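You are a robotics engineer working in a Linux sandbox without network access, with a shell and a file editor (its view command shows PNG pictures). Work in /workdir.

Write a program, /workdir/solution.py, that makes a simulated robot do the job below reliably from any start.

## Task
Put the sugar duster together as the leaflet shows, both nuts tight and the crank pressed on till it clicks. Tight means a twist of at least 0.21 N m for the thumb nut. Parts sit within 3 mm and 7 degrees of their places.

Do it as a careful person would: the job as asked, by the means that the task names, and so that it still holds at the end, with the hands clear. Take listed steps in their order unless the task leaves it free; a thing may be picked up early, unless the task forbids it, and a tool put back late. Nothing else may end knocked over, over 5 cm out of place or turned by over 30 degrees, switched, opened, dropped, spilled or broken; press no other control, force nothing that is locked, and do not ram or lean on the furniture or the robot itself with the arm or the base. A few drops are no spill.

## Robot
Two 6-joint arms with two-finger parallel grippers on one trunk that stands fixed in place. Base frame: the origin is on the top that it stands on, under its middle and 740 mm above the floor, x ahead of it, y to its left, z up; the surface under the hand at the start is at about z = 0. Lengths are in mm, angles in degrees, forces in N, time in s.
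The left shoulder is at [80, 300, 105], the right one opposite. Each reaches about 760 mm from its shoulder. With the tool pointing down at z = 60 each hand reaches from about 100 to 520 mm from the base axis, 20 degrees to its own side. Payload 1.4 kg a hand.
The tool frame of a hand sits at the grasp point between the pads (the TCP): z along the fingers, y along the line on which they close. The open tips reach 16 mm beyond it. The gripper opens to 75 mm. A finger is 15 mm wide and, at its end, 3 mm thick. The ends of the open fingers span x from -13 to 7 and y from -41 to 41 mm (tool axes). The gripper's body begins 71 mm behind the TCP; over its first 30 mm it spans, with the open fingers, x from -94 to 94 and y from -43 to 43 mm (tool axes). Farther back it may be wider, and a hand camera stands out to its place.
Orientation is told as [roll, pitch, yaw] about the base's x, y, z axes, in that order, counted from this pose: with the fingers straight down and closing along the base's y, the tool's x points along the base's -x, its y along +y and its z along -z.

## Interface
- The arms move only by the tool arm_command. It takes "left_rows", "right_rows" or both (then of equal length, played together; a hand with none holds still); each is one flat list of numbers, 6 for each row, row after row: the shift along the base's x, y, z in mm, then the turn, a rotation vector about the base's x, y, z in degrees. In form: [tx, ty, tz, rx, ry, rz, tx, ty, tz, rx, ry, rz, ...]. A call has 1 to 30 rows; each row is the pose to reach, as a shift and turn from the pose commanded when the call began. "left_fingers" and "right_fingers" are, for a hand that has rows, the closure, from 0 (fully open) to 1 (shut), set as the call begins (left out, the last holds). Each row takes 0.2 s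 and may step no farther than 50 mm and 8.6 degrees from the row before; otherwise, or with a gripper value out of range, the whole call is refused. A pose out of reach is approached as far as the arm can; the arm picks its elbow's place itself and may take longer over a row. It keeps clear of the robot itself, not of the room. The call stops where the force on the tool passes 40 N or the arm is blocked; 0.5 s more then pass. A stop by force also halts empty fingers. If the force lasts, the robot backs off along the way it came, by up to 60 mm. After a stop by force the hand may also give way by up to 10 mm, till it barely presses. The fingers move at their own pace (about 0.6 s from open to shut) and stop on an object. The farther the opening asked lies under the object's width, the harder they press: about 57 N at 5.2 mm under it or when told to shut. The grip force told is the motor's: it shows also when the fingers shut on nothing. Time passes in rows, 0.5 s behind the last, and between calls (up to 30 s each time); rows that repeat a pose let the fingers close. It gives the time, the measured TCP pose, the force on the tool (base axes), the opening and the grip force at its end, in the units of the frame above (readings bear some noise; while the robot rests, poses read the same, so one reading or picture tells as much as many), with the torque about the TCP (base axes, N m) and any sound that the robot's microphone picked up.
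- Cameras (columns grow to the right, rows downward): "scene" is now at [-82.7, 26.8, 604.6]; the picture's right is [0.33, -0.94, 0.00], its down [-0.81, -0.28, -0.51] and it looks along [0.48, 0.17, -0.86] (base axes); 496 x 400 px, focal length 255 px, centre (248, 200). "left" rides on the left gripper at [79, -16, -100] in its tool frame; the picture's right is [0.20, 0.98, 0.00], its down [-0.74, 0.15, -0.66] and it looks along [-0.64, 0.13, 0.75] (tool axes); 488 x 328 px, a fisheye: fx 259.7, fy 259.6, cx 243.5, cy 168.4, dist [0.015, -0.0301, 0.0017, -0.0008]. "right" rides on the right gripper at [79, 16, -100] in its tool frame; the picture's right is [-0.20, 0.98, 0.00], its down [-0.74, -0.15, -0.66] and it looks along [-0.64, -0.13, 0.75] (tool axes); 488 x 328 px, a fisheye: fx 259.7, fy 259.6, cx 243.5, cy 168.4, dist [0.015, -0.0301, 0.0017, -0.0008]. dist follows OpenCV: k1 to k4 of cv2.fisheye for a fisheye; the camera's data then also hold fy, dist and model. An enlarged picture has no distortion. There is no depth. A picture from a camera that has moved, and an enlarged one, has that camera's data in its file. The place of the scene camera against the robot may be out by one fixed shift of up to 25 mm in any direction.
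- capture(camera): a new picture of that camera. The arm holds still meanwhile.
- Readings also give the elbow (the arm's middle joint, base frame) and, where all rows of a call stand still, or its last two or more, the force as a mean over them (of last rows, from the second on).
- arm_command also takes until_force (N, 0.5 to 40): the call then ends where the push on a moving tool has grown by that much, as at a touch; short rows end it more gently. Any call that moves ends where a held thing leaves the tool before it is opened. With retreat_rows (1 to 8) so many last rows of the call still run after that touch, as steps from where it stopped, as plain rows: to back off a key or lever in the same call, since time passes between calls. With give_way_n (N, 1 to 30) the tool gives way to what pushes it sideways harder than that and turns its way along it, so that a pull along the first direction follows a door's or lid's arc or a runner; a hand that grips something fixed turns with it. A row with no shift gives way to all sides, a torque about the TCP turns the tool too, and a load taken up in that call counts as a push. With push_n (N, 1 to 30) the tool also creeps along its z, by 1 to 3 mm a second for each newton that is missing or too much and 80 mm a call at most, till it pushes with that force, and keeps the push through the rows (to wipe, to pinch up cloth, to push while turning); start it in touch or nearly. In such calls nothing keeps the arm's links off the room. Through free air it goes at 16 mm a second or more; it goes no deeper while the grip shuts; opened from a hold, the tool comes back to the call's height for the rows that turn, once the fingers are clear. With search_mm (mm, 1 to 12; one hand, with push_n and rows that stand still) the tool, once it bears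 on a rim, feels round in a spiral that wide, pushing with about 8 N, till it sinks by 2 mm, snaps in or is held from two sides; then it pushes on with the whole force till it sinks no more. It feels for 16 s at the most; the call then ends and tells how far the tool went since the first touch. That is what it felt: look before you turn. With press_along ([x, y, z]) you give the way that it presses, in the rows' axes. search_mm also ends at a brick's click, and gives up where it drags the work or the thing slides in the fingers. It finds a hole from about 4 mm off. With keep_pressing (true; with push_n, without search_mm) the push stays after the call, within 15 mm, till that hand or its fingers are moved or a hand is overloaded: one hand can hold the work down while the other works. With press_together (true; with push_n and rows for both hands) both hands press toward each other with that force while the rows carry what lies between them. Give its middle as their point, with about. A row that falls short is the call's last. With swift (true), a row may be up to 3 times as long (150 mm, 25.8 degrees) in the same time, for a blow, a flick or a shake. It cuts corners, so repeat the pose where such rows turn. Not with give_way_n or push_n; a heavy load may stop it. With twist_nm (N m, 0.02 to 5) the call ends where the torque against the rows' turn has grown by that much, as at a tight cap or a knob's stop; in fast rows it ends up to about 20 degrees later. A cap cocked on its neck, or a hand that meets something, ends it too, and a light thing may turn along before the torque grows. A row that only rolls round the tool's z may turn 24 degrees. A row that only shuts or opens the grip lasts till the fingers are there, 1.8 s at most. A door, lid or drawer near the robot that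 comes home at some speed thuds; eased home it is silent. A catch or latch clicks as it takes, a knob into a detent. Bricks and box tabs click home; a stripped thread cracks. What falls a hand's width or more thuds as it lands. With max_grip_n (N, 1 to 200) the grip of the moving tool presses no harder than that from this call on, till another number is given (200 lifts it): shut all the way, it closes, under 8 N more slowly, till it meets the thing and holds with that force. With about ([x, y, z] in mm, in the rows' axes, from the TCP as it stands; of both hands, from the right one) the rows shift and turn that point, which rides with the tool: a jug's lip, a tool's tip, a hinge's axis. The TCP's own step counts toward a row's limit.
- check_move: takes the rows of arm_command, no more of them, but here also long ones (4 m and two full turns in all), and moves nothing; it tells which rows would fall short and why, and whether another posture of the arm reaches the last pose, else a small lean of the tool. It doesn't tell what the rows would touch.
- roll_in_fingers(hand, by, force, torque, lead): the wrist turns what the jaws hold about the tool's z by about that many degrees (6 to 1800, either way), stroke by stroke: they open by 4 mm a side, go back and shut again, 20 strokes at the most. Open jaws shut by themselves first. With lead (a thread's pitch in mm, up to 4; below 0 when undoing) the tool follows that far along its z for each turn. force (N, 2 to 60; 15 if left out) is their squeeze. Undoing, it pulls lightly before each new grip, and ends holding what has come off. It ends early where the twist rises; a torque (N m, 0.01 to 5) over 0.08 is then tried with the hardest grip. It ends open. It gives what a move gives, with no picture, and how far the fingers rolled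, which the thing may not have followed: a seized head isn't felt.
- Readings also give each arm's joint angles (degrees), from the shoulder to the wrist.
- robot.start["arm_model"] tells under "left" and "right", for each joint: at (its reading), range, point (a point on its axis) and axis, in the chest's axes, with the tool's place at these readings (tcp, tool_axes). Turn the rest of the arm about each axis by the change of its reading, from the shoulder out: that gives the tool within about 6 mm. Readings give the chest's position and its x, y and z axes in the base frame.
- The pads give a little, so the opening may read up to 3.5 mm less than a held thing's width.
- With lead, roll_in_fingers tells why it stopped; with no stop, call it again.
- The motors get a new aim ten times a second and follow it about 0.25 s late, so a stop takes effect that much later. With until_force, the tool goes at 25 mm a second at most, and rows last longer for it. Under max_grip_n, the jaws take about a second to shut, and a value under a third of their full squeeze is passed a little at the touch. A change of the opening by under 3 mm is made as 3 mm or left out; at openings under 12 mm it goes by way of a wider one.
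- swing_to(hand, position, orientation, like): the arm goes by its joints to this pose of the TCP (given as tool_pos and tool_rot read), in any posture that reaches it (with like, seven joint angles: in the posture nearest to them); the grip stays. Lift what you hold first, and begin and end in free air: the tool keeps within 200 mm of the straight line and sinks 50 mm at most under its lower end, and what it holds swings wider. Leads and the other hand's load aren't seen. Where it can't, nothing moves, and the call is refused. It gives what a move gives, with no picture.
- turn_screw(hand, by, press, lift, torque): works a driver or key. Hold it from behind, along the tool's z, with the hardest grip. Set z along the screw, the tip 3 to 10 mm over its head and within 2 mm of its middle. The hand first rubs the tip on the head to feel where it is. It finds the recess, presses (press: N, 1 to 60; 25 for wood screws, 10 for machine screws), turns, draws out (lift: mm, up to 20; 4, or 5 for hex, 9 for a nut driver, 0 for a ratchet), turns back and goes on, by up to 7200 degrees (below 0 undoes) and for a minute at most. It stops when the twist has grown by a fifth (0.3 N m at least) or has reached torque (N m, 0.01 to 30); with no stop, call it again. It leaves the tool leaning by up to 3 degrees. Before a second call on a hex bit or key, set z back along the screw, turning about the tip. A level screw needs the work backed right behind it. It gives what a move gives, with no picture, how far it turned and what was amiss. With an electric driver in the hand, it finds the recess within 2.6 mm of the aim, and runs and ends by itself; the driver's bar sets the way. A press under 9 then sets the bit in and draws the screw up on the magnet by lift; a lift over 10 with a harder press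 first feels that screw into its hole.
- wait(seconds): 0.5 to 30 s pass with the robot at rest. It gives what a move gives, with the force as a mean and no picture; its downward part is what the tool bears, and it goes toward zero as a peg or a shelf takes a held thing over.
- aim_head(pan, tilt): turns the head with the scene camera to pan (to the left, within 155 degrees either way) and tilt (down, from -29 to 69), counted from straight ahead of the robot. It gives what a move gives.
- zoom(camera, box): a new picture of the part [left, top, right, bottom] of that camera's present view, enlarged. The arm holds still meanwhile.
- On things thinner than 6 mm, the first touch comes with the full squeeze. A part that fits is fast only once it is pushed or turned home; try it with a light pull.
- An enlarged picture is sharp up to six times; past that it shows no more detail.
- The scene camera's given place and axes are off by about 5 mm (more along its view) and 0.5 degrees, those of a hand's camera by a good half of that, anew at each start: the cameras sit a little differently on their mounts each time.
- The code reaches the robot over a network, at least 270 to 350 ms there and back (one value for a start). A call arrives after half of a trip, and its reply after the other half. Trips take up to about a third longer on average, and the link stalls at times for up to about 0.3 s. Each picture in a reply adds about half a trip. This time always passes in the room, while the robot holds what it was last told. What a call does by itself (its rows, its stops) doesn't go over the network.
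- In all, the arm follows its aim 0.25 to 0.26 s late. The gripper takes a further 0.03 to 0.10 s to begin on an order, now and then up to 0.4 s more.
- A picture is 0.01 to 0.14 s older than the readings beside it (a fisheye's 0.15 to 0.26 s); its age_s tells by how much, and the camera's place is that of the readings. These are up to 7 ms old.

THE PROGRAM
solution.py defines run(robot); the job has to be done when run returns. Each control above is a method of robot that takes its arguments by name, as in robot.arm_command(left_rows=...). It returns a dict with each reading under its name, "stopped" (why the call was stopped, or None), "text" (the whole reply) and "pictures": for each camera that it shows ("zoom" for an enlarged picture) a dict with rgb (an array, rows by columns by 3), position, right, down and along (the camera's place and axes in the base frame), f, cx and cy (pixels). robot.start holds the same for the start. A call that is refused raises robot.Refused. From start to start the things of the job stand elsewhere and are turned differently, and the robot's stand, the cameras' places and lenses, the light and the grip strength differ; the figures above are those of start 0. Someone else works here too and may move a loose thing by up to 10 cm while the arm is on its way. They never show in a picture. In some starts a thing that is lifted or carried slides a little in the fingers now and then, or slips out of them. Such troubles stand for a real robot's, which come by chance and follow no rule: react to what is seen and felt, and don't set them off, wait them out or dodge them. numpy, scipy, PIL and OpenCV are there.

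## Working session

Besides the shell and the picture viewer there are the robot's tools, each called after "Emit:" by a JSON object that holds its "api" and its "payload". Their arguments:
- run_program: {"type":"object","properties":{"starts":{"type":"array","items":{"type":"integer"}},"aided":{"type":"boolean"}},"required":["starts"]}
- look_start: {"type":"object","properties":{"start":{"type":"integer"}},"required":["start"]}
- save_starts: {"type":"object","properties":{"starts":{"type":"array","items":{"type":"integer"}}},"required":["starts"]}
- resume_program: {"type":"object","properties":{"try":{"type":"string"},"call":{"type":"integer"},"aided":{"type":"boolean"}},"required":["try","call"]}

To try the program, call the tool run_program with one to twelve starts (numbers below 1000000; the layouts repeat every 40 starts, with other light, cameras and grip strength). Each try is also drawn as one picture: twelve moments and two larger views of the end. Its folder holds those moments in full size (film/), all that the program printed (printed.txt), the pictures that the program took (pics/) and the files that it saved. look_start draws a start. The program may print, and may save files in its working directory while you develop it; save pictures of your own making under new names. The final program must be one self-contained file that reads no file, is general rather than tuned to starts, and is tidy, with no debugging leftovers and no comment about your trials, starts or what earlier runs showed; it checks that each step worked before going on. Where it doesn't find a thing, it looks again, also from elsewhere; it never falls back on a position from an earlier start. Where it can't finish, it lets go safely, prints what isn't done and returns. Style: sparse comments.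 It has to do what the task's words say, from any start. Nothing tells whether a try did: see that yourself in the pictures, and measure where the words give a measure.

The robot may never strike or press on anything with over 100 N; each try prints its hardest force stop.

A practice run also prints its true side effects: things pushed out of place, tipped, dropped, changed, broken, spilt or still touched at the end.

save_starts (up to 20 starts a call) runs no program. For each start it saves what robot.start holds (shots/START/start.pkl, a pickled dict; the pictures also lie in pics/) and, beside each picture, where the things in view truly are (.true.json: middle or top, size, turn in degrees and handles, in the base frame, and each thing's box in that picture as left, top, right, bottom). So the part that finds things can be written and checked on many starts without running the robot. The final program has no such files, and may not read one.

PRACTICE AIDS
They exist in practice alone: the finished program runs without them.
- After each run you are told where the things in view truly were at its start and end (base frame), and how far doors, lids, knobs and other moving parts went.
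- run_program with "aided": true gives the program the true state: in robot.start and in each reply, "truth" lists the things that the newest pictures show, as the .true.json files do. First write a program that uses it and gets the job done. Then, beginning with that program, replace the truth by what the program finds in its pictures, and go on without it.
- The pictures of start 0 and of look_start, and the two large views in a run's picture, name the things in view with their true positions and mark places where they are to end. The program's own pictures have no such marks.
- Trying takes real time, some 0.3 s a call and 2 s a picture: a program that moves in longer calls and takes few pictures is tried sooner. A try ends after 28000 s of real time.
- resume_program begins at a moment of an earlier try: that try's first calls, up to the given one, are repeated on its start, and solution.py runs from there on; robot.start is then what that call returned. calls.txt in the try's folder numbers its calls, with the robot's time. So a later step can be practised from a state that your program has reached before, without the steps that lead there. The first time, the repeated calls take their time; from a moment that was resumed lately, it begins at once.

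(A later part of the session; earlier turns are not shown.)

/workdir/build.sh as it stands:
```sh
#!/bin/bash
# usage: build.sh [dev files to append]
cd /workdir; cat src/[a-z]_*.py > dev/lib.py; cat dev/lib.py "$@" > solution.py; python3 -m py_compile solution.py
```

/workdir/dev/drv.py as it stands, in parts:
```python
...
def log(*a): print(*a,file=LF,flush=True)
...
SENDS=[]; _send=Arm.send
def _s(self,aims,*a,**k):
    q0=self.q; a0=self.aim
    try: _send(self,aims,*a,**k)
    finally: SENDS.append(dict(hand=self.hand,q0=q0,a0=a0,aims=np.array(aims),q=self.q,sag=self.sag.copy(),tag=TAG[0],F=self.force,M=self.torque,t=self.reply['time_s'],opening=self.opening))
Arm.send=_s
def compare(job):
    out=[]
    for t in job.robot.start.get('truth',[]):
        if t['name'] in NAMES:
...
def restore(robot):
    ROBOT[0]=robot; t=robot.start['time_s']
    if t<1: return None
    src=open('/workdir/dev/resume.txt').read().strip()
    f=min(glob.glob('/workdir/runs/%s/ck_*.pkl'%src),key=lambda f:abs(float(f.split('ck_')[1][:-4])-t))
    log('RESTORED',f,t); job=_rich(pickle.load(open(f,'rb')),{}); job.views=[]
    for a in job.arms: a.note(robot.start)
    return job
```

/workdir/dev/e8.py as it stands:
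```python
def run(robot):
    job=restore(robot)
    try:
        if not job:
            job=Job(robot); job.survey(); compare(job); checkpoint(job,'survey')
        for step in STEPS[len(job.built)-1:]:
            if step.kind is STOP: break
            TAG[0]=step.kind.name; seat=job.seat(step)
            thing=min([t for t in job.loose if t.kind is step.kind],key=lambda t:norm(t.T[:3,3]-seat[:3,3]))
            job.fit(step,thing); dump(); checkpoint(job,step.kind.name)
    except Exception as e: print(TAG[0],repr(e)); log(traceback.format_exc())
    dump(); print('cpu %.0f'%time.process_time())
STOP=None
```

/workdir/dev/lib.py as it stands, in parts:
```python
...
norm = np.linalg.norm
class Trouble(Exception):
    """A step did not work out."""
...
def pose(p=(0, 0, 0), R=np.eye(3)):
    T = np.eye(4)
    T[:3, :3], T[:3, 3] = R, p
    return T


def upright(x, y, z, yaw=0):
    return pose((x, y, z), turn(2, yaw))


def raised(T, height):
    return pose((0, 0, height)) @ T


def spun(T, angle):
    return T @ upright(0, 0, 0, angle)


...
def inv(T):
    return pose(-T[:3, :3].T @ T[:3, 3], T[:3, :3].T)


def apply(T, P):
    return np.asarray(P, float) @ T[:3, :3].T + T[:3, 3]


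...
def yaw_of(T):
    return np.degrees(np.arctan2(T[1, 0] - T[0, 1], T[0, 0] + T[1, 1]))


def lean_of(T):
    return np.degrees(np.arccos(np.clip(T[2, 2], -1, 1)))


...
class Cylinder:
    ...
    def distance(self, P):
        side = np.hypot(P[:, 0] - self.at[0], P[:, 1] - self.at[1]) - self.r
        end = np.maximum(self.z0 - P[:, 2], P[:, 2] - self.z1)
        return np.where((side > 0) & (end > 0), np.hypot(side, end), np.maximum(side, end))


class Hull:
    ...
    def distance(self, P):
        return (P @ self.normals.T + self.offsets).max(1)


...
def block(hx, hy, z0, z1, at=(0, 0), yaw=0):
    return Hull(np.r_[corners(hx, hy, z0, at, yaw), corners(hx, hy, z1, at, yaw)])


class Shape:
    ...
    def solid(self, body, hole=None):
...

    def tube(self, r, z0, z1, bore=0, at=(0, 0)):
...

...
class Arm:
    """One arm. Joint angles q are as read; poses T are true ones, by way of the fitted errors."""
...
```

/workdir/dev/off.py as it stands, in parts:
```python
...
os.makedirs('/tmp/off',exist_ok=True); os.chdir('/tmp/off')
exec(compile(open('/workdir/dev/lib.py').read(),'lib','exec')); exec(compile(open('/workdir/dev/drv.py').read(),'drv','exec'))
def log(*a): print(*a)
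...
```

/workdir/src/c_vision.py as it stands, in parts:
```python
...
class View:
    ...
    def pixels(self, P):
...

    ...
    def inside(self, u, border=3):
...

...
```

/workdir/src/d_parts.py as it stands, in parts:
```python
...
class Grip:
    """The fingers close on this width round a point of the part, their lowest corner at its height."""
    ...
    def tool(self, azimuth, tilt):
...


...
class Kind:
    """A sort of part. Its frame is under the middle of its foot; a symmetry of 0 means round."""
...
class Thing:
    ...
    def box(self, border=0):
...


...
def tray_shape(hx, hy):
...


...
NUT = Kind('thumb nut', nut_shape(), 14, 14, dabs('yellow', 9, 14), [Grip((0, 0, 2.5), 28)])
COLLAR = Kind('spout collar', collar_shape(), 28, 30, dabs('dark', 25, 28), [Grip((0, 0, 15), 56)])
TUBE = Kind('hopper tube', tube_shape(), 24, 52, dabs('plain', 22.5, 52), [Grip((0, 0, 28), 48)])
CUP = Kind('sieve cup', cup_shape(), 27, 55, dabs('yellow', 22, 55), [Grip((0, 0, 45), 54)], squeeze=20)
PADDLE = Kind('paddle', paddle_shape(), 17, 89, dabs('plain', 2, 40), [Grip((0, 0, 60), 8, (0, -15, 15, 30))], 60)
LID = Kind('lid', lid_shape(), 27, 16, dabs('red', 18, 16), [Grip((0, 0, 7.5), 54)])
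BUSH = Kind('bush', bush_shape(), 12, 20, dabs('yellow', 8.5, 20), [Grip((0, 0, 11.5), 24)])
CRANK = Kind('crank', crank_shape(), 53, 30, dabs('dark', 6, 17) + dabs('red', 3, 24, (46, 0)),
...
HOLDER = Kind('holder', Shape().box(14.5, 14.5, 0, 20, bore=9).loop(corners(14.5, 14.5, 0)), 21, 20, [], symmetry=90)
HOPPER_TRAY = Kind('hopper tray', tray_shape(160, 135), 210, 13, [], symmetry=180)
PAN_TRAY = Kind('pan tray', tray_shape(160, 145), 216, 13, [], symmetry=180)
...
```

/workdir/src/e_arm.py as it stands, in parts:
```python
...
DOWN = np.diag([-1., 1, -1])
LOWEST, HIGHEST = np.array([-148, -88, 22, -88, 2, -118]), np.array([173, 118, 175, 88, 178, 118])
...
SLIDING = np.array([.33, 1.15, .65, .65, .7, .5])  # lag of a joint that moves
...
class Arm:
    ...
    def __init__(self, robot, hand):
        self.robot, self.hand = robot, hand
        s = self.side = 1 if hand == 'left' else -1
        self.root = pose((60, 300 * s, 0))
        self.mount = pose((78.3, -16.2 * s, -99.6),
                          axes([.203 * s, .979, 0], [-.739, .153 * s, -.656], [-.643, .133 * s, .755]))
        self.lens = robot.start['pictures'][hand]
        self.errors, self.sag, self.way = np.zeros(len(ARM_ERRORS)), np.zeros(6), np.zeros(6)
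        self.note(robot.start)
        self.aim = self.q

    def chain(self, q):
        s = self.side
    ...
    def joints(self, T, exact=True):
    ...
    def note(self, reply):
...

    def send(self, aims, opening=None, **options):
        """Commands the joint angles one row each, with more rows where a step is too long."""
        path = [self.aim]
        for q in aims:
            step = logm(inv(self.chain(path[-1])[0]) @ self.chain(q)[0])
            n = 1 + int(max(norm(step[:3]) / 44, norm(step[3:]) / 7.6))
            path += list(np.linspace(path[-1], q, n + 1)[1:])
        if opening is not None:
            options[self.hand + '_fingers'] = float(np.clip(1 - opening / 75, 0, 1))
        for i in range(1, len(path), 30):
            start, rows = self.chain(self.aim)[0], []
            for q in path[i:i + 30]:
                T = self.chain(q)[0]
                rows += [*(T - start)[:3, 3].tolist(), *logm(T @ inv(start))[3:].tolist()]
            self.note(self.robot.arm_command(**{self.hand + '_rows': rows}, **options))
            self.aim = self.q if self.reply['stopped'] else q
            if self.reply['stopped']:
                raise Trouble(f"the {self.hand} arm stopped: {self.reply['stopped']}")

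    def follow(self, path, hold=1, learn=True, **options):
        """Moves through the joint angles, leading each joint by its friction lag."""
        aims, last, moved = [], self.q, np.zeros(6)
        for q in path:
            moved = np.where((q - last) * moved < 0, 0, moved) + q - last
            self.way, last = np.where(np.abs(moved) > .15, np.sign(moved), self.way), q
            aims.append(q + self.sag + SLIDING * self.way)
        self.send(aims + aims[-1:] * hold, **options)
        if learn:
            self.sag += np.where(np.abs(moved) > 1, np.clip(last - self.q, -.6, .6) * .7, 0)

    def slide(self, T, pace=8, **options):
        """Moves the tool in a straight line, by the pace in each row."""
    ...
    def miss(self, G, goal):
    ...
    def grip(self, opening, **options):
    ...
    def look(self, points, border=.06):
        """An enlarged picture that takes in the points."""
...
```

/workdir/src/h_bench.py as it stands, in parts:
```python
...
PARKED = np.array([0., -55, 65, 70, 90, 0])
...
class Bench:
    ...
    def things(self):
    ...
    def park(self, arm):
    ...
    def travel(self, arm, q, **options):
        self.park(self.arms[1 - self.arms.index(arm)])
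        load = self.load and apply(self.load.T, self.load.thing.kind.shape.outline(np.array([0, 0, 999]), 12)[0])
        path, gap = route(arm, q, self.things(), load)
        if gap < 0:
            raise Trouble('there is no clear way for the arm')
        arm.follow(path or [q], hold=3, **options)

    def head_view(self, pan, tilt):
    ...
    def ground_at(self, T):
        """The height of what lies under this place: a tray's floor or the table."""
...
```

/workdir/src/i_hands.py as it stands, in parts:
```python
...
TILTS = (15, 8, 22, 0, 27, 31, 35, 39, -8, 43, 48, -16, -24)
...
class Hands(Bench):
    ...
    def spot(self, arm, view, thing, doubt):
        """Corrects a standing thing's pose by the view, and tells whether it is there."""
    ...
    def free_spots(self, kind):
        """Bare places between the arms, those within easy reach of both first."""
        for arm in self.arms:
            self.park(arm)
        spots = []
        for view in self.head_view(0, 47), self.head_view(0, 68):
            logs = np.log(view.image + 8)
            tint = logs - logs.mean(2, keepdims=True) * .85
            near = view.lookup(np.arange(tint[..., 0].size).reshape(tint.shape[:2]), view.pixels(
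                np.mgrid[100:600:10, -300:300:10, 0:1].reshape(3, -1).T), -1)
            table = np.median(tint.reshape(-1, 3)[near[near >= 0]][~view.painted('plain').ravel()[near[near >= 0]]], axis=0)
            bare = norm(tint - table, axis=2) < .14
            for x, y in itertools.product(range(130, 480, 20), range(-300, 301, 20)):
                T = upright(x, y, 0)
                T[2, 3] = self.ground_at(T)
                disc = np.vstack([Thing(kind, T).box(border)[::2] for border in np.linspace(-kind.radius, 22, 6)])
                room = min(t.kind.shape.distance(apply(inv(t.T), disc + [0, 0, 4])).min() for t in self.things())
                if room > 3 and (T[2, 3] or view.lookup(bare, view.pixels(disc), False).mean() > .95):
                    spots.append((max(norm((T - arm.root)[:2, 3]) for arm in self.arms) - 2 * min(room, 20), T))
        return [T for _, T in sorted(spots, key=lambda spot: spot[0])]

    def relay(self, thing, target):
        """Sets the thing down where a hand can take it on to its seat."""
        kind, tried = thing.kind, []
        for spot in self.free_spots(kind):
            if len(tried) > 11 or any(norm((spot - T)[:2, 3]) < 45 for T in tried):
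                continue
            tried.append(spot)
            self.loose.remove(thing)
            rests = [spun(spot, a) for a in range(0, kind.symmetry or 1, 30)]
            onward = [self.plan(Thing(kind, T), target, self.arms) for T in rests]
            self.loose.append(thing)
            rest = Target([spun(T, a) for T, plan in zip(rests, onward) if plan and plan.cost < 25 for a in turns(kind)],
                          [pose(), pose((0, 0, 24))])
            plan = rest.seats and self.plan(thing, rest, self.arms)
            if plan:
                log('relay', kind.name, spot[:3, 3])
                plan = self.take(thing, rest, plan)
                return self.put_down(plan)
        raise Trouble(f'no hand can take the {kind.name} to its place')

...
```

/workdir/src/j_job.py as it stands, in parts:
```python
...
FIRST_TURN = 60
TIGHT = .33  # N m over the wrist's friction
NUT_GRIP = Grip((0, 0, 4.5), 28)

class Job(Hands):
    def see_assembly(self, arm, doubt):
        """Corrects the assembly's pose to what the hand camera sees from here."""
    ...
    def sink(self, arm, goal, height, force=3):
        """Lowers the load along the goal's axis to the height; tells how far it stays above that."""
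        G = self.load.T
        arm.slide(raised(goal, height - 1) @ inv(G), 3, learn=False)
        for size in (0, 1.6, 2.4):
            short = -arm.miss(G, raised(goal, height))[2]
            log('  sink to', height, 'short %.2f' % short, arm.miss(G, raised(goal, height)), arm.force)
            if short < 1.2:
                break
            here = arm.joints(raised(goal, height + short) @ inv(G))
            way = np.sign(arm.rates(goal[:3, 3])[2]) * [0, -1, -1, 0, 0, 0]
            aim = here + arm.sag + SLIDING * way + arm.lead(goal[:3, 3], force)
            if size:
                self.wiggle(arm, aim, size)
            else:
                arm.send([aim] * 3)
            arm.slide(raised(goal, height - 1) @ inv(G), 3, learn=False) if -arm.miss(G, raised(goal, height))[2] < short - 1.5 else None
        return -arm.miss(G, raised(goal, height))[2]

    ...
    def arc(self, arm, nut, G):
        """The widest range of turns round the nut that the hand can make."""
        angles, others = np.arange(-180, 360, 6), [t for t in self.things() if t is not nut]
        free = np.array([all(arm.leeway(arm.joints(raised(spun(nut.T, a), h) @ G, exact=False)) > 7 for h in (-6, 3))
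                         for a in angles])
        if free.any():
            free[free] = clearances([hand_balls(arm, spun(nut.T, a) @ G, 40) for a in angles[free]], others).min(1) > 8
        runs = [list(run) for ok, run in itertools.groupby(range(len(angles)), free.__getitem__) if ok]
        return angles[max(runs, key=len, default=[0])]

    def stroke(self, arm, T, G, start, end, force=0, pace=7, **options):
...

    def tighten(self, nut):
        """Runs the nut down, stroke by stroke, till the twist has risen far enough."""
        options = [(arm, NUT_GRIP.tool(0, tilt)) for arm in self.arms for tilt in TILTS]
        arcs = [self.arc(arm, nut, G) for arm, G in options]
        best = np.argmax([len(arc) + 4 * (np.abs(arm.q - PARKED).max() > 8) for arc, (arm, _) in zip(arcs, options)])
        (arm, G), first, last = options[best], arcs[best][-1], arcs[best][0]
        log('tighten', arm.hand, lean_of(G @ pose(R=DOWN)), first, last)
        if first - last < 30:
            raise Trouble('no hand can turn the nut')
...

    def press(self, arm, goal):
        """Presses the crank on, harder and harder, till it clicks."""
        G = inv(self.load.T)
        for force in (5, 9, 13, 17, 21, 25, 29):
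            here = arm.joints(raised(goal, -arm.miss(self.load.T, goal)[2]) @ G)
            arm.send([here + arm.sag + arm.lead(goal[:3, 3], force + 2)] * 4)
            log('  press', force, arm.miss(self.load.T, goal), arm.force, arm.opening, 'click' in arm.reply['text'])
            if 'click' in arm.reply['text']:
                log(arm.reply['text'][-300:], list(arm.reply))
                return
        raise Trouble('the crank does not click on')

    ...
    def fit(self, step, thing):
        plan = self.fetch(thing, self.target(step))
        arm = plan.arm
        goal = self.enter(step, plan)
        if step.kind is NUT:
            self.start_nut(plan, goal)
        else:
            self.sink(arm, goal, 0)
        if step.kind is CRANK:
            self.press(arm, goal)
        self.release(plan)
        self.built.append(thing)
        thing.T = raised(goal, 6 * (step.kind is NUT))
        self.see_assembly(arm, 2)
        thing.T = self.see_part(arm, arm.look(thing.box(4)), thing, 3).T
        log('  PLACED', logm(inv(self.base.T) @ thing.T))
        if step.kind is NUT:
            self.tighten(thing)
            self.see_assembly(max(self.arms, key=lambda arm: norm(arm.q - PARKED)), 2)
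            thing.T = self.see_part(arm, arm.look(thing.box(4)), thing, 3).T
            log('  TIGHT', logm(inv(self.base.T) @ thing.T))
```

View /workdir/m1.png

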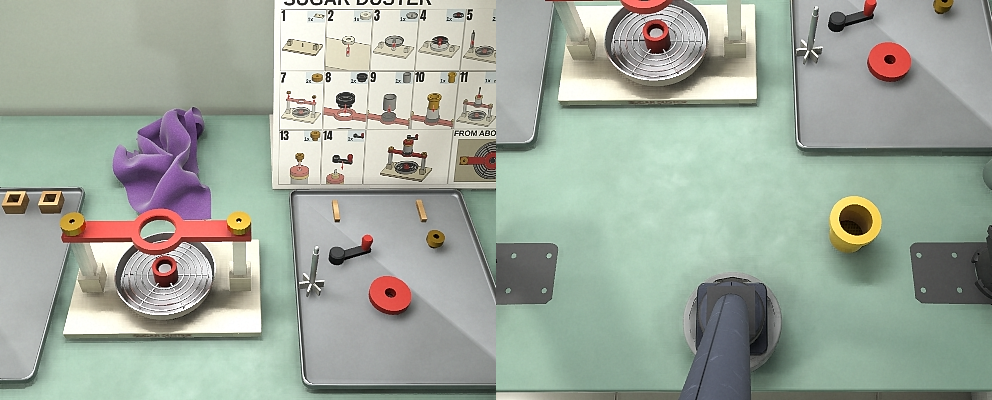

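```bash
cd /workdir && python3 - <<'E'
p='src/i_hands.py'; s=open(p).read()
a=s.index('        spots = []\n'); b=s.index('    def relay')
s=s[:a]+'''        view, spots = self.head_view(0, 60), []
        r, g, b = np.log(view.image + 8).transpose(2, 0, 1)
        tint = np.dstack([r - g, b - g, .1 * g])
        for x, y in itertools.product(range(130, 480, 20), range(-260, 261, 20)):
            T = upright(x, y, self.ground_at(upright(x, y, 0)))
            disc = np.vstack([Thing(kind, T).box(border)[::2] for border in np.linspace(-kind.radius, 20, 6)])
            room = min(t.kind.shape.distance(apply(inv(t.T), disc + [0, 0, 4])).min() for t in self.things())
            if room > 3 and view.inside(view.pixels(disc)).all():
                u = view.pixels(disc).astype(int)
                cost = max(norm((T - arm.root)[:2, 3]) for arm in self.arms) - 2 * min(room, 20)
                spots.append((cost, T, tint[u[:, 1], u[:, 0]]))
        usual = {z: np.median(np.vstack([tints for _, T, tints in spots if T[2, 3] == z]), axis=0)
                 for z in {T[2, 3] for _, T, _ in spots}}
        return [T for _, T, tints in sorted(spots, key=lambda spot: spot[0])
                if np.mean(norm(tints - usual[T[2, 3]], axis=1) < .1) > .95]

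'''+s[b:]
open(p,'w').write(s)
p='src/d_parts.py'; s=open(p).read()
s=s.replace("[Grip((0, 0, 15), 56)]","[Grip((0, 0, 19.5), 56)]")
s=s.replace("HOPPER_TRAY = Kind('hopper tray', tray_shape(160, 135), 210, 13, [], symmetry=180)","""HOPPER_TRAY = Kind('hopper tray', tray_shape(160, 135).solid(block(17, 4, 0, 12, (118, 70))).solid(
    block(17, 4, 0, 12, (118, -70))), 210, 13, [], symmetry=180)""")
open(p,'w').write(s)
p='src/e_arm.py'; s=open(p).read()
s=s.replace("        self.aim = self.q\n\n    def chain","        self.aim, self.adrift = self.q, False\n\n    def chain")
s=s.replace("""            if self.reply['stopped']:
                raise Trouble(f"the""","""            if self.reply['stopped']:
                self.adrift = True
                raise Trouble(f"the""")
s=s.replace("    def send(",'''    def anchor(self):
        """Makes the robot's commanded pose the aim again, which a stop leaves a little off."""
        T = self.chain(self.aim)[0]
        angles = Rotation.from_matrix(T[:3, :3] @ DOWN).as_euler('xyz', degrees=True)
        try:
            self.note(self.robot.swing_to(hand=self.hand, position=T[:3, 3].tolist(), orientation=angles.tolist(),
                                          like=np.insert(self.aim, 2, 0).tolist()))
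            self.sag, self.adrift = np.zeros(6), False
        except self.robot.Refused:
            log('anchor refused')
        log('anchor', self.aim - self.q, self.reply['time_s'])

    def send(''')
s=s.replace("aims.append(q + self.sag + SLIDING * self.way)","aims.append(np.clip(q + self.sag + SLIDING * self.way, LOWEST + 2, HIGHEST - 2))")
open(p,'w').write(s)
p='src/h_bench.py'; s=open(p).read()
s=s.replace("""learn=False)

    def travel""","""learn=False)
        if arm.adrift:
            arm.anchor()

    def travel""")
s=s.replace("""        self.park(self.arms[1 - self.arms.index(arm)])
""","""        self.park(self.arms[1 - self.arms.index(arm)])
        if arm.adrift and not self.load:
            self.park(arm)
""")
open(p,'w').write(s)
p='src/j_job.py'; s=open(p).read()
a=s.index('    def tighten'); b=s.index('    def press')
s=s[:a]+'''    def drive(self, arm, T, G, angle, last, slow):
        """One stroke with the nut in the fingers, in small steps once it resists. Gives the twists read."""
        if not slow:
            try:
                self.stroke(arm, T, G, angle, last, twist_nm=.12)
                return []
            except Trouble:
                if 'torque' not in arm.reply['stopped']:
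                    raise
                angle = last + (yaw_of(inv(spun(T, last - 20)) @ arm.tool() @ inv(G)) % 360 - 20)
        twists = [0]
        while angle > last and twists[-1] < TIGHT:
            self.stroke(arm, T, G, angle, angle - 3, hold=2)
            angle -= 3
            twists.append(arm.torque[2] - WRIST_FRICTION)
            log('  a %.0f' % angle, arm.miss(inv(G), spun(T, angle)), arm.torque, arm.opening, arm.reply['time_s'])
        return twists

    def tighten(self, nut):
        """Runs the nut down, stroke by stroke, till the twist has risen far enough."""
        options = [(arm, NUT_GRIP.tool(0, tilt)) for arm in self.arms for tilt in TILTS]
        arcs = [self.arc(arm, nut, G) for arm, G in options]
        best = np.argmax([len(arc) + 4 * (np.abs(arm.q - PARKED).max() > 8) for arc, (arm, _) in zip(arcs, options)])
        (arm, G), first, last = options[best], arcs[best][-1], arcs[best][0]
        log('tighten', arm.hand, lean_of(G @ pose(R=DOWN)), first, last)
        if first - last < 30:
            raise Trouble('no hand can turn the nut')
        yaw, twists = yaw_of(nut.T), []
        self.travel(arm, arm.joints(raised(spun(nut.T, first), 22) @ G), opening=42)
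        for count in range(3600 // (first - last)):
            if count % 5 == 0:
                if not self.spot(arm, arm.look(nut.box(8)), nut, 2.5):
                    raise Trouble('the nut is not where it was seen')
                nut.T = upright(*nut.T[:3, 3], yaw)
                arm.slide(spun(nut.T, first) @ G, 4, learn=count == 0)
            arm.grip(0, max_grip_n=200)
            if not 22 < arm.opening < 29:
                raise Trouble('the nut was not caught')
            twists = self.drive(arm, nut.T, G, first, last, 0 < len(twists) < 6 or max(twists, default=0) > .1)
            log('  stroke', count, arm.miss(inv(G), spun(nut.T, last)), arm.torque, arm.opening, arm.reply['time_s'])
            arm.send([arm.q + arm.sag] * 2, opening=40)
            if max(twists, default=0) >= TIGHT:
                arm.slide(raised(arm.tool(), 22), 5, learn=False)
                return arm
            nut.T = raised(nut.T, (last - first) / 360 * (not twists))
            self.stroke(arm, nut.T, G, last, first)
        raise Trouble('the nut does not get tight')

'''+s[b:]
s=s.replace("for h in (-6, 3))","for h in (-7, 22))").replace("""TIGHT = .33  # N m over the wrist's friction
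""","""TIGHT, WRIST_FRICTION = .33, .09  # N m
""").replace("""            self.tighten(thing)
            self.see_assembly(max(self.arms, key=lambda arm: norm(arm.q - PARKED)), 2)""","""            arm = self.tighten(thing)
            self.see_assembly(arm, 2)""")
open(p,'w').write(s)
p='dev/drv.py'; s=open(p).read()
s=s.replace("    finally: SENDS","    finally:\n        odd=[l for l in self.reply['text'].split('\\n') if not l.startswith(('left_','right_','time_s','chest','head pan'))]\n        if odd: log('   TEXT',' | '.join(odd)[:200])\n        SENDS")
s=s.replace("    for a in job.arms: a.note(robot.start)\n","    for a in job.arms: a.note(robot.start); a.adrift=getattr(a,'adrift',True)\n")
open(p,'w').write(s)
E
./build.sh dev/drv.py dev/e8.py; echo 024_start3 > dev/resume.txt
```

```text
(no output)
```

Emit:
{"api": "resume_program", "payload": {"try": "024_start3", "call": 486, "aided": true}}

```text
start 3: the program ran to its end; ended at 1504 s after 173 calls; force stops 0; side effects: none; picture: runs/025_start3/film.png
truly, at the start (base frame, mm): duster base middle [353.0, 97.0, 22.0], turned -89.0 degrees; bearing ring middle [170.0, 285.0, 5.0], turned 141.0 degrees; catch pan middle [300.0, 431.0, 16.0], turned -101.0 degrees; wire grid middle [453.0, 451.0, 17.0], turned -89.0 degrees; hopper bridge middle [488.0, -210.0, 17.0], turned -90.0 degrees; square column middle [501.0, 346.0, 66.0], turned -89.0 degrees; square column middle [502.0, 291.0, 66.0], turned -89.0 degrees; spout collar middle [304.0, -379.0, 15.0], turned 44.0 degrees; hopper tube middle [177.0, -322.0, 26.0], turned -166.0 degrees; sieve cup middle [103.0, -130.0, 28.0], turned 90.0 degrees; stirring paddle middle [352.0, -97.0, 49.0], turned -84.0 degrees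; hopper lid middle [333.0, -198.0, 12.0], turned 81.0 degrees; shaft bush middle [425.0, -279.0, 14.0], turned -70.0 degrees; thumb nut middle [332.0, 320.0, 11.0], turned -89.0 degrees; thumb nut middle [445.0, 362.0, 11.0], turned -179.0 degrees; crank handle middle [407.0, -156.0, 19.0], turned -71.0 degrees
truly, at the end (base frame, mm): duster base middle [353.0, 97.0, 22.0], turned -90.0 degrees; catch pan middle [353.0, 97.0, 35.0], turned -176.0 degrees; wire grid middle [353.0, 98.0, 40.0], turned -151.0 degrees; hopper bridge middle [352.0, 97.0, 124.0], turned -89.0 degrees; square column middle [352.0, 195.0, 76.0], turned -91.0 degrees; square column middle [354.0, 0.0, 76.0], turned 179.0 degrees; spout collar middle [352.0, 98.0, 128.0], turned 120.0 degrees; hopper tube middle [352.0, 98.0, 158.0], turned -4.0 degrees; sieve cup middle [352.0, 99.0, 165.0], turned 176.0 degrees; stirring paddle middle [351.0, 98.0, 186.0], turned -89.0 degrees; hopper lid middle [333.0, -198.0, 12.0], turned 81.0 degrees; shaft bush middle [425.0, -279.0, 14.0], turned -70.0 degrees; thumb nut middle [354.0, 0.0, 136.0], turned -169.0 degrees; thumb nut middle [352.0, 195.0, 136.0], turned 125.0 degrees; crank handle middle [407.0, -156.0, 19.0], turned -71.0 degrees
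lid Trouble('no hand can take the lid to its place')
cpu 28
```

```bash
cd /workdir && grep -v "nudge\|spot\|tray" runs/025_start3/log.txt | cut -c1-150
```

```text
RESTORED /workdir/runs/024_start3/ck_1165.1.pkl 1165.1
   TEXT left joints allow a turn about the tool's z of: [120.0, -110.0]
anchor [ 0.35 -0.67  0.29 -1.15  0.63  0.54] 1172.2
anchor [-0.02 -0.25  0.06  0.27  0.09 -0.11] 1173.3
   TEXT right joints allow a turn about the tool's z of: [130.0, -120.0]
spout collar right cost 6.7 tilt 27 74 1178.4
   TEXT right joints allow a turn about the tool's z of: [130.0, -120.0]
   TEXT right joints allow a turn about the tool's z of: [130.0, -120.0]
   TEXT right joints allow a turn about the tool's z of: [130.0, -120.0]
   TEXT right joints allow a turn about the tool's z of: [130.0, -120.0]
   TEXT right joints allow a turn about the tool's z of: [140.0, -110.0]
   TEXT right joints allow a turn about the tool's z of: [140.0, -110.0]
  at grip [-0.64  0.61 -0.69  0.73  1.21 -1.19]
   TEXT right joints allow a turn about the tool's z of: [140.0, -110.0]
  opening 54.5 56
   TEXT right joints allow a turn about the tool's z of: [140.0, -110.0]
  load 0.76/818 [ 0.35 -1.04  0.94 -0.14 -0.14  0.  ]
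   TEXT right joints allow a turn about the tool's z of: [130.0, -110.0]
  assembly 0.72/1286 [ 2.95 -1.48 -0.11 -0.12 -0.01  0.33]
  load 0.80/749 [ 0.    0.03  0.04 -0.01 -0.05 -0.  ]
  bridge 0.74/573 [-0.35  0.84  0.53 -0.08 -0.07 -0.04]
   TEXT right joints allow a turn about the tool's z of: [130.0, -110.0]
  load 0.81/760 [ 0.02 -0.01 -0.03 -0.01 -0.02  0.  ]
  bridge 0.73/564 [-0.05 -0.15  0.08  0.   -0.05  0.03]
   TEXT right joints allow a turn about the tool's z of: [130.0, -110.0]
   TEXT right joints allow a turn about the tool's z of: [130.0, -110.0]
   TEXT right joints allow a turn about the tool's z of: [130.0, -110.0]
   TEXT right joints allow a turn about the tool's z of: [130.0, -110.0]
  over gate [ 0.02 -0.23 -4.78  0.11 -0.92  1.91]
   TEXT right joints allow a turn about the tool's z of: [130.0, -110.0]
   TEXT right joints allow a turn about the tool's z of: [130.0, -110.0]
  sink to 11 short -6.16 [-0.18 -0.94  6.16  0.38 -0.13 -0.04] [5.5 7.9 3.8]
   TEXT right joints allow a turn about the tool's z of: [130.0, -110.0]
  sink to 0 short 0.97 [ 0.11 -1.49 -0.97 -0.28  0.18 -0.23] [5.  6.4 6.3]
   TEXT right joints allow a turn about the tool's z of: [130.0, -110.0]
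   TEXT right joints allow a turn about the tool's z of: [130.0, -110.0]
  assembly 0.68/1373 [ 1.24  0.74  0.2  -0.16  0.18  0.04]
  spout collar 0.85/678 [ 0.53  0.58 -0.13  0.2  -0.44  0.  ]
  PLACED [ -0.63   0.5  112.87   0.08  -0.49 -30.  ]
CHECKPOINT spout collar 1225.0
   TEXT right joints allow a turn about the tool's z of: [120.0, -120.0]
relay hopper tube [130.   0.   0.]
   TEXT right joints allow a turn about the tool's z of: [30.0, -40.0]
hopper tube right cost 2.5 tilt 0 66 1242.6
   TEXT right joints allow a turn about the tool's z of: [20.0, -30.0]
   TEXT right joints allow a turn about the tool's z of: [10.0, -30.0]
   TEXT right joints allow a turn about the tool's z of: [10.0, -30.0]
   TEXT right joints allow a turn about the tool's z of: [10.0, -20.0]
   TEXT right joints allow a turn about the tool's z of: [10.0, -20.0]
   TEXT right joints allow a turn about the tool's z of: [10.0, -20.0]
  at grip [ 0.26  0.    0.23 -0.42 -0.54  0.15]
   TEXT right joints allow a turn about the tool's z of: [20.0, -20.0]
  opening 46.0 48
   TEXT right joints allow a turn about the tool's z of: [60.0, -30.0]
  load 0.89/469 [-0.83 -0.8  -0.35 -0.12  0.    0.  ]
   TEXT right joints allow a turn about the tool's z of: [120.0, -120.0]
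  load 0.95/472 [ 0.01  0.02  0.08 -0.03 -0.01 -0.  ]
   TEXT right joints allow a turn about the tool's z of: [120.0, -120.0]
   TEXT right joints allow a turn about the tool's z of: [120.0, -120.0]
   TEXT right joints allow a turn about the tool's z of: [120.0, -120.0]
   TEXT right joints allow a turn about the tool's z of: [120.0, -120.0]
  put down [ 0.53 -0.03  0.27 -0.05 -0.08 -0.12]
   TEXT right joints allow a turn about the tool's z of: [120.0, -120.0]
   TEXT right joints allow a turn about the tool's z of: [120.0, -120.0]
   TEXT right joints allow a turn about the tool's z of: [120.0, -120.0]
   TEXT left joints allow a turn about the tool's z of: [130.0, -110.0]
hopper tube left cost 1.3 tilt 22 66 1292.7
   TEXT left joints allow a turn about the tool's z of: [130.0, -110.0]
   TEXT left joints allow a turn about the tool's z of: [130.0, -120.0]
   TEXT left joints allow a turn about the tool's z of: [130.0, -120.0]
   TEXT left joints allow a turn about the tool's z of: [50.0, -110.0]
   TEXT left joints allow a turn about the tool's z of: [50.0, -110.0]
   TEXT left joints allow a turn about the tool's z of: [60.0, -110.0]
  at grip [-0.54  0.32 -0.61  0.42 -0.27 -0.82]
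   TEXT left joints allow a turn about the tool's z of: [60.0, -110.0]
  opening 46.8 48
   TEXT left joints allow a turn about the tool's z of: [130.0, -110.0]
  load 0.91/444 [ 0.97  0.98  0.58 -0.01 -0.2  -0.  ]
   TEXT left joints allow a turn about the tool's z of: [110.0, -130.0]
  assembly 0.68/1381 [-3.67 -0.88 -0.69 -0.21  0.23  0.31]
  load 0.95/413 [-0.07  0.03  0.01  0.02  0.04  0.  ]
  spout collar 0.85/295 [ 0.3   0.59  0.28 -0.01  0.08 -0.  ]
   TEXT left joints allow a turn about the tool's z of: [120.0, -120.0]
  load 0.96/395 [-0.01 -0.01 -0.01 -0.01  0.01  0.  ]
  spout collar 0.82/310 [-1.38 -0.07  0.44 -0.01 -0.02  0.  ]
   TEXT left joints allow a turn about the tool's z of: [120.0, -120.0]
   TEXT left joints allow a turn about the tool's z of: [120.0, -120.0]
   TEXT left joints allow a turn about the tool's z of: [110.0, -130.0]
   TEXT left joints allow a turn about the tool's z of: [110.0, -130.0]
   TEXT left joints allow a turn about the tool's z of: [120.0, -130.0]
  over gate [-0.29  0.05 -2.06  0.16 -0.13  1.41]
   TEXT left joints allow a turn about the tool's z of: [110.0, -130.0]
   TEXT left joints allow a turn about the tool's z of: [120.0, -120.0]
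  sink to 6 short 1.56 [ 0.31  0.22 -1.56  0.09  0.42  0.29] [ 5.4 -3.1  3.2]
   TEXT left joints allow a turn about the tool's z of: [120.0, -120.0]
   TEXT left joints allow a turn about the tool's z of: [120.0, -120.0]
  sink to 6 short 2.21 [-0.38 -1.33 -2.21  0.07  0.63 -0.24] [ 4.3 -2.8  2.9]
   TEXT left joints allow a turn about the tool's z of: [120.0, -120.0]
   TEXT left joints allow a turn about the tool's z of: [120.0, -130.0]
  sink to 6 short 1.07 [ 0.06 -0.63 -1.07  0.04  0.33 -0.25] [ 3.5 -2.7  1.8]
   TEXT left joints allow a turn about the tool's z of: [120.0, -130.0]
  sink to 0 short 1.79 [-0.21 -0.84 -1.79  0.1   0.33 -0.3 ] [ 4.5 -4.3  2.9]
   TEXT left joints allow a turn about the tool's z of: [120.0, -120.0]
  sink to 0 short 0.36 [ 0.33 -0.88 -0.36 -0.04  0.11 -0.25] [-1.9  1.   2.6]
   TEXT left joints allow a turn about the tool's z of: [120.0, -120.0]
   TEXT left joints allow a turn about the tool's z of: [120.0, -120.0]
  assembly 0.64/1421 [-0.38  0.38 -0.74  0.1   0.43 -0.05]
  hopper tube 0.94/389 [-0.91  0.51  0.86  0.34 -0.01  0.  ]
  PLACED [  -0.53    1.79  132.86    0.16   -0.4  -135.  ]
CHECKPOINT hopper tube 1349.3
   TEXT left joints allow a turn about the tool's z of: [70.0, -170.0]
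sieve cup left cost 9.2 tilt 31 72 1355.0
   TEXT left joints allow a turn about the tool's z of: [70.0, -170.0]
   TEXT left joints allow a turn about the tool's z of: [70.0, -170.0]
   TEXT left joints allow a turn about the tool's z of: [70.0, -170.0]
   TEXT left joints allow a turn about the tool's z of: [70.0, -170.0]
   TEXT left joints allow a turn about the tool's z of: [70.0, -170.0]
   TEXT left joints allow a turn about the tool's z of: [70.0, -170.0]
  at grip [-0.24  0.82 -0.58  0.56 -0.23 -1.47]
   TEXT left joints allow a turn about the tool's z of: [70.0, -170.0]
  opening 51.8 54
   TEXT left joints allow a turn about the tool's z of: [70.0, -170.0]
  load 0.79/471 [ 1.64  1.59 -0.26  0.12 -0.27  0.  ]
   TEXT left joints allow a turn about the tool's z of: [120.0, -120.0]
  assembly 0.63/1004 [ 1.18 -0.48 -0.27  0.11  0.27  0.33]
  load 0.75/418 [ 0.4   0.05 -0.16  0.   -0.08  0.  ]
  hopper tube 0.92/187 [ 0.1   0.16 -0.15 -0.06 -0.03 -0.  ]
   TEXT left joints allow a turn about the tool's z of: [120.0, -120.0]
  load 0.76/413 [ 0.06  0.03 -0.    0.01 -0.02  0.  ]
  hopper tube 0.95/186 [ 0.25  0.29 -0.02 -0.01 -0.    0.  ]
   TEXT left joints allow a turn about the tool's z of: [120.0, -120.0]
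   TEXT left joints allow a turn about the tool's z of: [120.0, -120.0]
   TEXT left joints allow a turn about the tool's z of: [120.0, -120.0]
   TEXT left joints allow a turn about the tool's z of: [120.0, -120.0]
   TEXT left joints allow a turn about the tool's z of: [120.0, -120.0]
   TEXT left joints allow a turn about the tool's z of: [110.0, -130.0]
  over gate [ 0.47  1.06 -3.48 -0.22  0.07  1.93]
   TEXT left joints allow a turn about the tool's z of: [110.0, -130.0]
   TEXT left joints allow a turn about the tool's z of: [120.0, -120.0]
  sink to 41 short 5.31 [-2.05 -1.58 -5.31  0.33  1.51  0.12] [ 3.1 -1.8  4. ]
   TEXT left joints allow a turn about the tool's z of: [120.0, -120.0]
   TEXT left joints allow a turn about the tool's z of: [120.0, -120.0]
  sink to 41 short 0.13 [-1.55  1.01 -0.13  0.26  0.34  0.24] [ 4.5 -2.8  2.3]
   TEXT left joints allow a turn about the tool's z of: [120.0, -120.0]
  sink to 0 short 6.90 [-3.08  1.2  -6.9   0.88  1.54 -0.01] [ 3.6 -1.7  4.4]
   TEXT left joints allow a turn about the tool's z of: [120.0, -120.0]
   TEXT left joints allow a turn about the tool's z of: [120.0, -120.0]
  sink to 0 short 4.21 [-1.33 -0.46 -4.21  0.41  0.99 -0.06] [ 3.9 -2.4  2.4]
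   TEXT left joints allow a turn about the tool's z of: [120.0, -120.0]
   TEXT left joints allow a turn about the tool's z of: [120.0, -120.0]
  sink to 0 short 2.52 [-1.48 -0.33 -2.52  0.23  0.77  0.13] [ 4.  -4.1  3. ]
   TEXT left joints allow a turn about the tool's z of: [120.0, -120.0]
   TEXT left joints allow a turn about the tool's z of: [120.0, -120.0]
   TEXT left joints allow a turn about the tool's z of: [120.0, -120.0]
   TEXT left joints allow a turn about the tool's z of: [120.0, -120.0]
  assembly 0.63/1115 [-0.17 -0.71 -0.4  -0.01  0.24 -0.05]
  sieve cup 0.99/354 [-1.39  1.07  0.49  0.16  0.05  0.  ]
  PLACED [   1.13    1.66  138.49    0.14   -0.17 -135.  ]
CHECKPOINT sieve cup 1422.7
   TEXT left joints allow a turn about the tool's z of: [160.0, -80.0]
paddle left cost 3.7 tilt 35 26 1427.4
   TEXT left joints allow a turn about the tool's z of: [160.0, -80.0]
   TEXT left joints allow a turn about the tool's z of: [160.0, -80.0]
   TEXT left joints allow a turn about the tool's z of: [160.0, -80.0]
   TEXT left joints allow a turn about the tool's z of: [160.0, -80.0]
   TEXT left joints allow a turn about the tool's z of: [160.0, -80.0]
   TEXT left joints allow a turn about the tool's z of: [160.0, -80.0]
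  at grip [-0.27 -0.52 -0.86  0.4  -0.07 -0.46]
   TEXT left joints allow a turn about the tool's z of: [160.0, -80.0]
  opening 6.5 8
   TEXT left joints allow a turn about the tool's z of: [160.0, -80.0]
  load 0.87/337 [ 0.99  1.44  1.5   0.22 -0.21  0.05]
   TEXT left joints allow a turn about the tool's z of: [130.0, -110.0]
  assembly 0.63/894 [-0.52  0.64 -0.1   0.06  0.26 -0.12]
  load 0.87/306 [ 0.07 -0.03 -0.07 -0.05 -0.12  0.1 ]
  sieve cup 0.98/161 [-0.04  0.17  0.23  0.02 -0.07  0.  ]
   TEXT left joints allow a turn about the tool's z of: [130.0, -110.0]
  load 0.84/286 [ 0.06 -0.   -0.04 -0.02  0.05 -0.03]
  sieve cup 0.99/156 [ 0.25 -1.09  0.25  0.11 -0.01  0.  ]
   TEXT left joints allow a turn about the tool's z of: [130.0, -110.0]
   TEXT left joints allow a turn about the tool's z of: [130.0, -110.0]
   TEXT left joints allow a turn about the tool's z of: [130.0, -110.0]
  over gate [ 0.3  -0.18 -1.88 -0.29 -0.2   0.28]
   TEXT left joints allow a turn about the tool's z of: [130.0, -110.0]
   TEXT left joints allow a turn about the tool's z of: [130.0, -110.0]
  sink to 46 short 2.52 [ 0.08  1.1  -2.52  0.2   0.24  0.32] [ 3.9 -2.   4.4]
   TEXT left joints allow a turn about the tool's z of: [130.0, -110.0]
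   TEXT left joints allow a turn about the tool's z of: [130.0, -110.0]
  sink to 46 short 2.80 [ 1.08  1.22 -2.8   0.32  0.39  0.42] [ 4.1 -2.2  4.3]
   TEXT left joints allow a turn about the tool's z of: [130.0, -110.0]
   TEXT left joints allow a turn about the tool's z of: [130.0, -110.0]
  sink to 46 short 1.18 [-0.17 -0.26 -1.18  0.23  0.19  0.  ] [ 3.  -3.9  4. ]
   TEXT left joints allow a turn about the tool's z of: [130.0, -110.0]
  sink to 0 short 2.54 [-0.63  0.99 -2.54 -0.03  0.39  0.02] [ 4.1 -2.4  3.6]
   TEXT left joints allow a turn about the tool's z of: [130.0, -110.0]
   TEXT left joints allow a turn about the tool's z of: [130.0, -110.0]
  sink to 0 short 3.05 [-1.08 -0.08 -3.05  0.14  0.4  -0.09] [ 2.4 -1.9  3.2]
   TEXT left joints allow a turn about the tool's z of: [130.0, -110.0]
   TEXT left joints allow a turn about the tool's z of: [130.0, -110.0]
  sink to 0 short 1.94 [-1.15  0.25 -1.94  0.17  0.39  0.04] [ 2.6 -3.9  3.1]
   TEXT left joints allow a turn about the tool's z of: [130.0, -110.0]
   TEXT left joints allow a turn about the tool's z of: [130.0, -110.0]
   TEXT left joints allow a turn about the tool's z of: [130.0, -110.0]
   TEXT left joints allow a turn about the tool's z of: [130.0, -110.0]
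  assembly 0.61/920 [-0.33  0.32  0.14  0.09  0.37 -0.06]
  paddle 0.87/103 [-0.85  0.   -0.13  0.11 -0.05  0.  ]
  PLACED [   0.57    3.11  141.87    0.02   -0.15 -120.  ]
CHECKPOINT paddle 1497.0
   TEXT left joints allow a turn about the tool's z of: [120.0, -120.0]
Traceback (most recent call last):
  File "solution.py", line 1654, in run
    job.fit(step,thing); dump(); checkpoint(job,step.kind.name)
    ~~~~~~~^^^^^^^^^^^^
  File "solution.py", line 1547, in fit
    plan = self.fetch(thing, self.target(step))
  File "solution.py", line 1332, in fetch
    self.relay(thing, target)
    ~~~~~~~~~~^^^^^^^^^^^^^^^
  File "solution.py", line 1313, in relay
    raise Trouble(f'no hand can take the {kind.name} to its place')
<run_path>.Trouble: no hand can take the lid to its place
```

```bash
cd /workdir && sed -i "s/'chest','head pan'))\]/'chest','head pan')) and 'joints allow' not in l]/" dev/drv.py && sed -i 's/\[Grip((0, 0, 7.5), 54)\]/[Grip((0, 0, 9), 54)]/; s/\[Grip((0, 0, 11.5), 24)\]/[Grip((0, 0, 13), 24)]/; s/\[Grip((0, 0, 45), 54)\]/[Grip((0, 0, 47), 54)]/' src/d_parts.py && ./build.sh dev/drv.py dev/e8.py; echo 025_start3 > dev/resume.txt; grep "1497.0" runs/025_start3/calls.txt
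```

```text
656 1497.0 s wait
```

Emit:
{"api": "resume_program", "payload": {"try": "025_start3", "call": 656, "aided": true}}

```text
start 3: the program ran to its end; ended at 1762 s after 143 calls; force stops 0; side effects: duster crank is still touched; picture: runs/026_start3/film.png
truly, at the start (base frame, mm): duster base middle [353.0, 97.0, 22.0], turned -89.0 degrees; bearing ring middle [170.0, 285.0, 5.0], turned 141.0 degrees; catch pan middle [300.0, 431.0, 16.0], turned -101.0 degrees; wire grid middle [453.0, 451.0, 17.0], turned -89.0 degrees; hopper bridge middle [488.0, -210.0, 17.0], turned -90.0 degrees; square column middle [501.0, 346.0, 66.0], turned -89.0 degrees; square column middle [502.0, 291.0, 66.0], turned -89.0 degrees; spout collar middle [304.0, -379.0, 15.0], turned 44.0 degrees; hopper tube middle [177.0, -322.0, 26.0], turned -166.0 degrees; sieve cup middle [103.0, -130.0, 28.0], turned 90.0 degrees; stirring paddle middle [352.0, -97.0, 49.0], turned -84.0 degrees; hopper lid middle [333.0, -198.0, 12.0], turned 81.0 degrees; shaft bush middle [425.0, -279.0, 14.0], turned -70.0 degrees; thumb nut middle [332.0, 320.0, 11.0], turned -89.0 degrees; thumb nut middle [445.0, 362.0, 11.0], turned -179.0 degrees; crank handle middle [407.0, -156.0, 19.0], turned -71.0 degrees
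truly, at the end (base frame, mm): duster base middle [353.0, 97.0, 22.0], turned -90.0 degrees; catch pan middle [353.0, 97.0, 35.0], turned -176.0 degrees; wire grid middle [353.0, 98.0, 40.0], turned -151.0 degrees; hopper bridge middle [352.0, 97.0, 124.0], turned -90.0 degrees; square column middle [352.0, 195.0, 76.0], turned -91.0 degrees; square column middle [353.0, 0.0, 76.0], turned 179.0 degrees; spout collar middle [351.0, 97.0, 128.0], turned 120.0 degrees; hopper tube middle [350.0, 97.0, 158.0], turned -2.0 degrees; sieve cup middle [350.0, 98.0, 165.0], turned 178.0 degrees; stirring paddle middle [349.0, 100.0, 186.0], turned -85.0 degrees; hopper lid middle [349.0, 99.0, 195.0], turned 95.0 degrees; shaft bush middle [349.0, 99.0, 203.0], turned -12.0 degrees; thumb nut middle [353.0, 0.0, 136.0], turned -169.0 degrees; thumb nut middle [351.0, 195.0, 136.0], turned 125.0 degrees; crank handle middle [348.0, 79.0, 235.0], turned -89.0 degrees; napkin middle [607.0, 126.0, 21.0], its own corners [[715.0, 84.0, 1.0], [666.0, 187.0, 1.0], [638.0, 203.0, 1.0], [479.0, 45.0, 1.0]], 25% lying open
crank Trouble('the crank does not click on')
cpu 15
```

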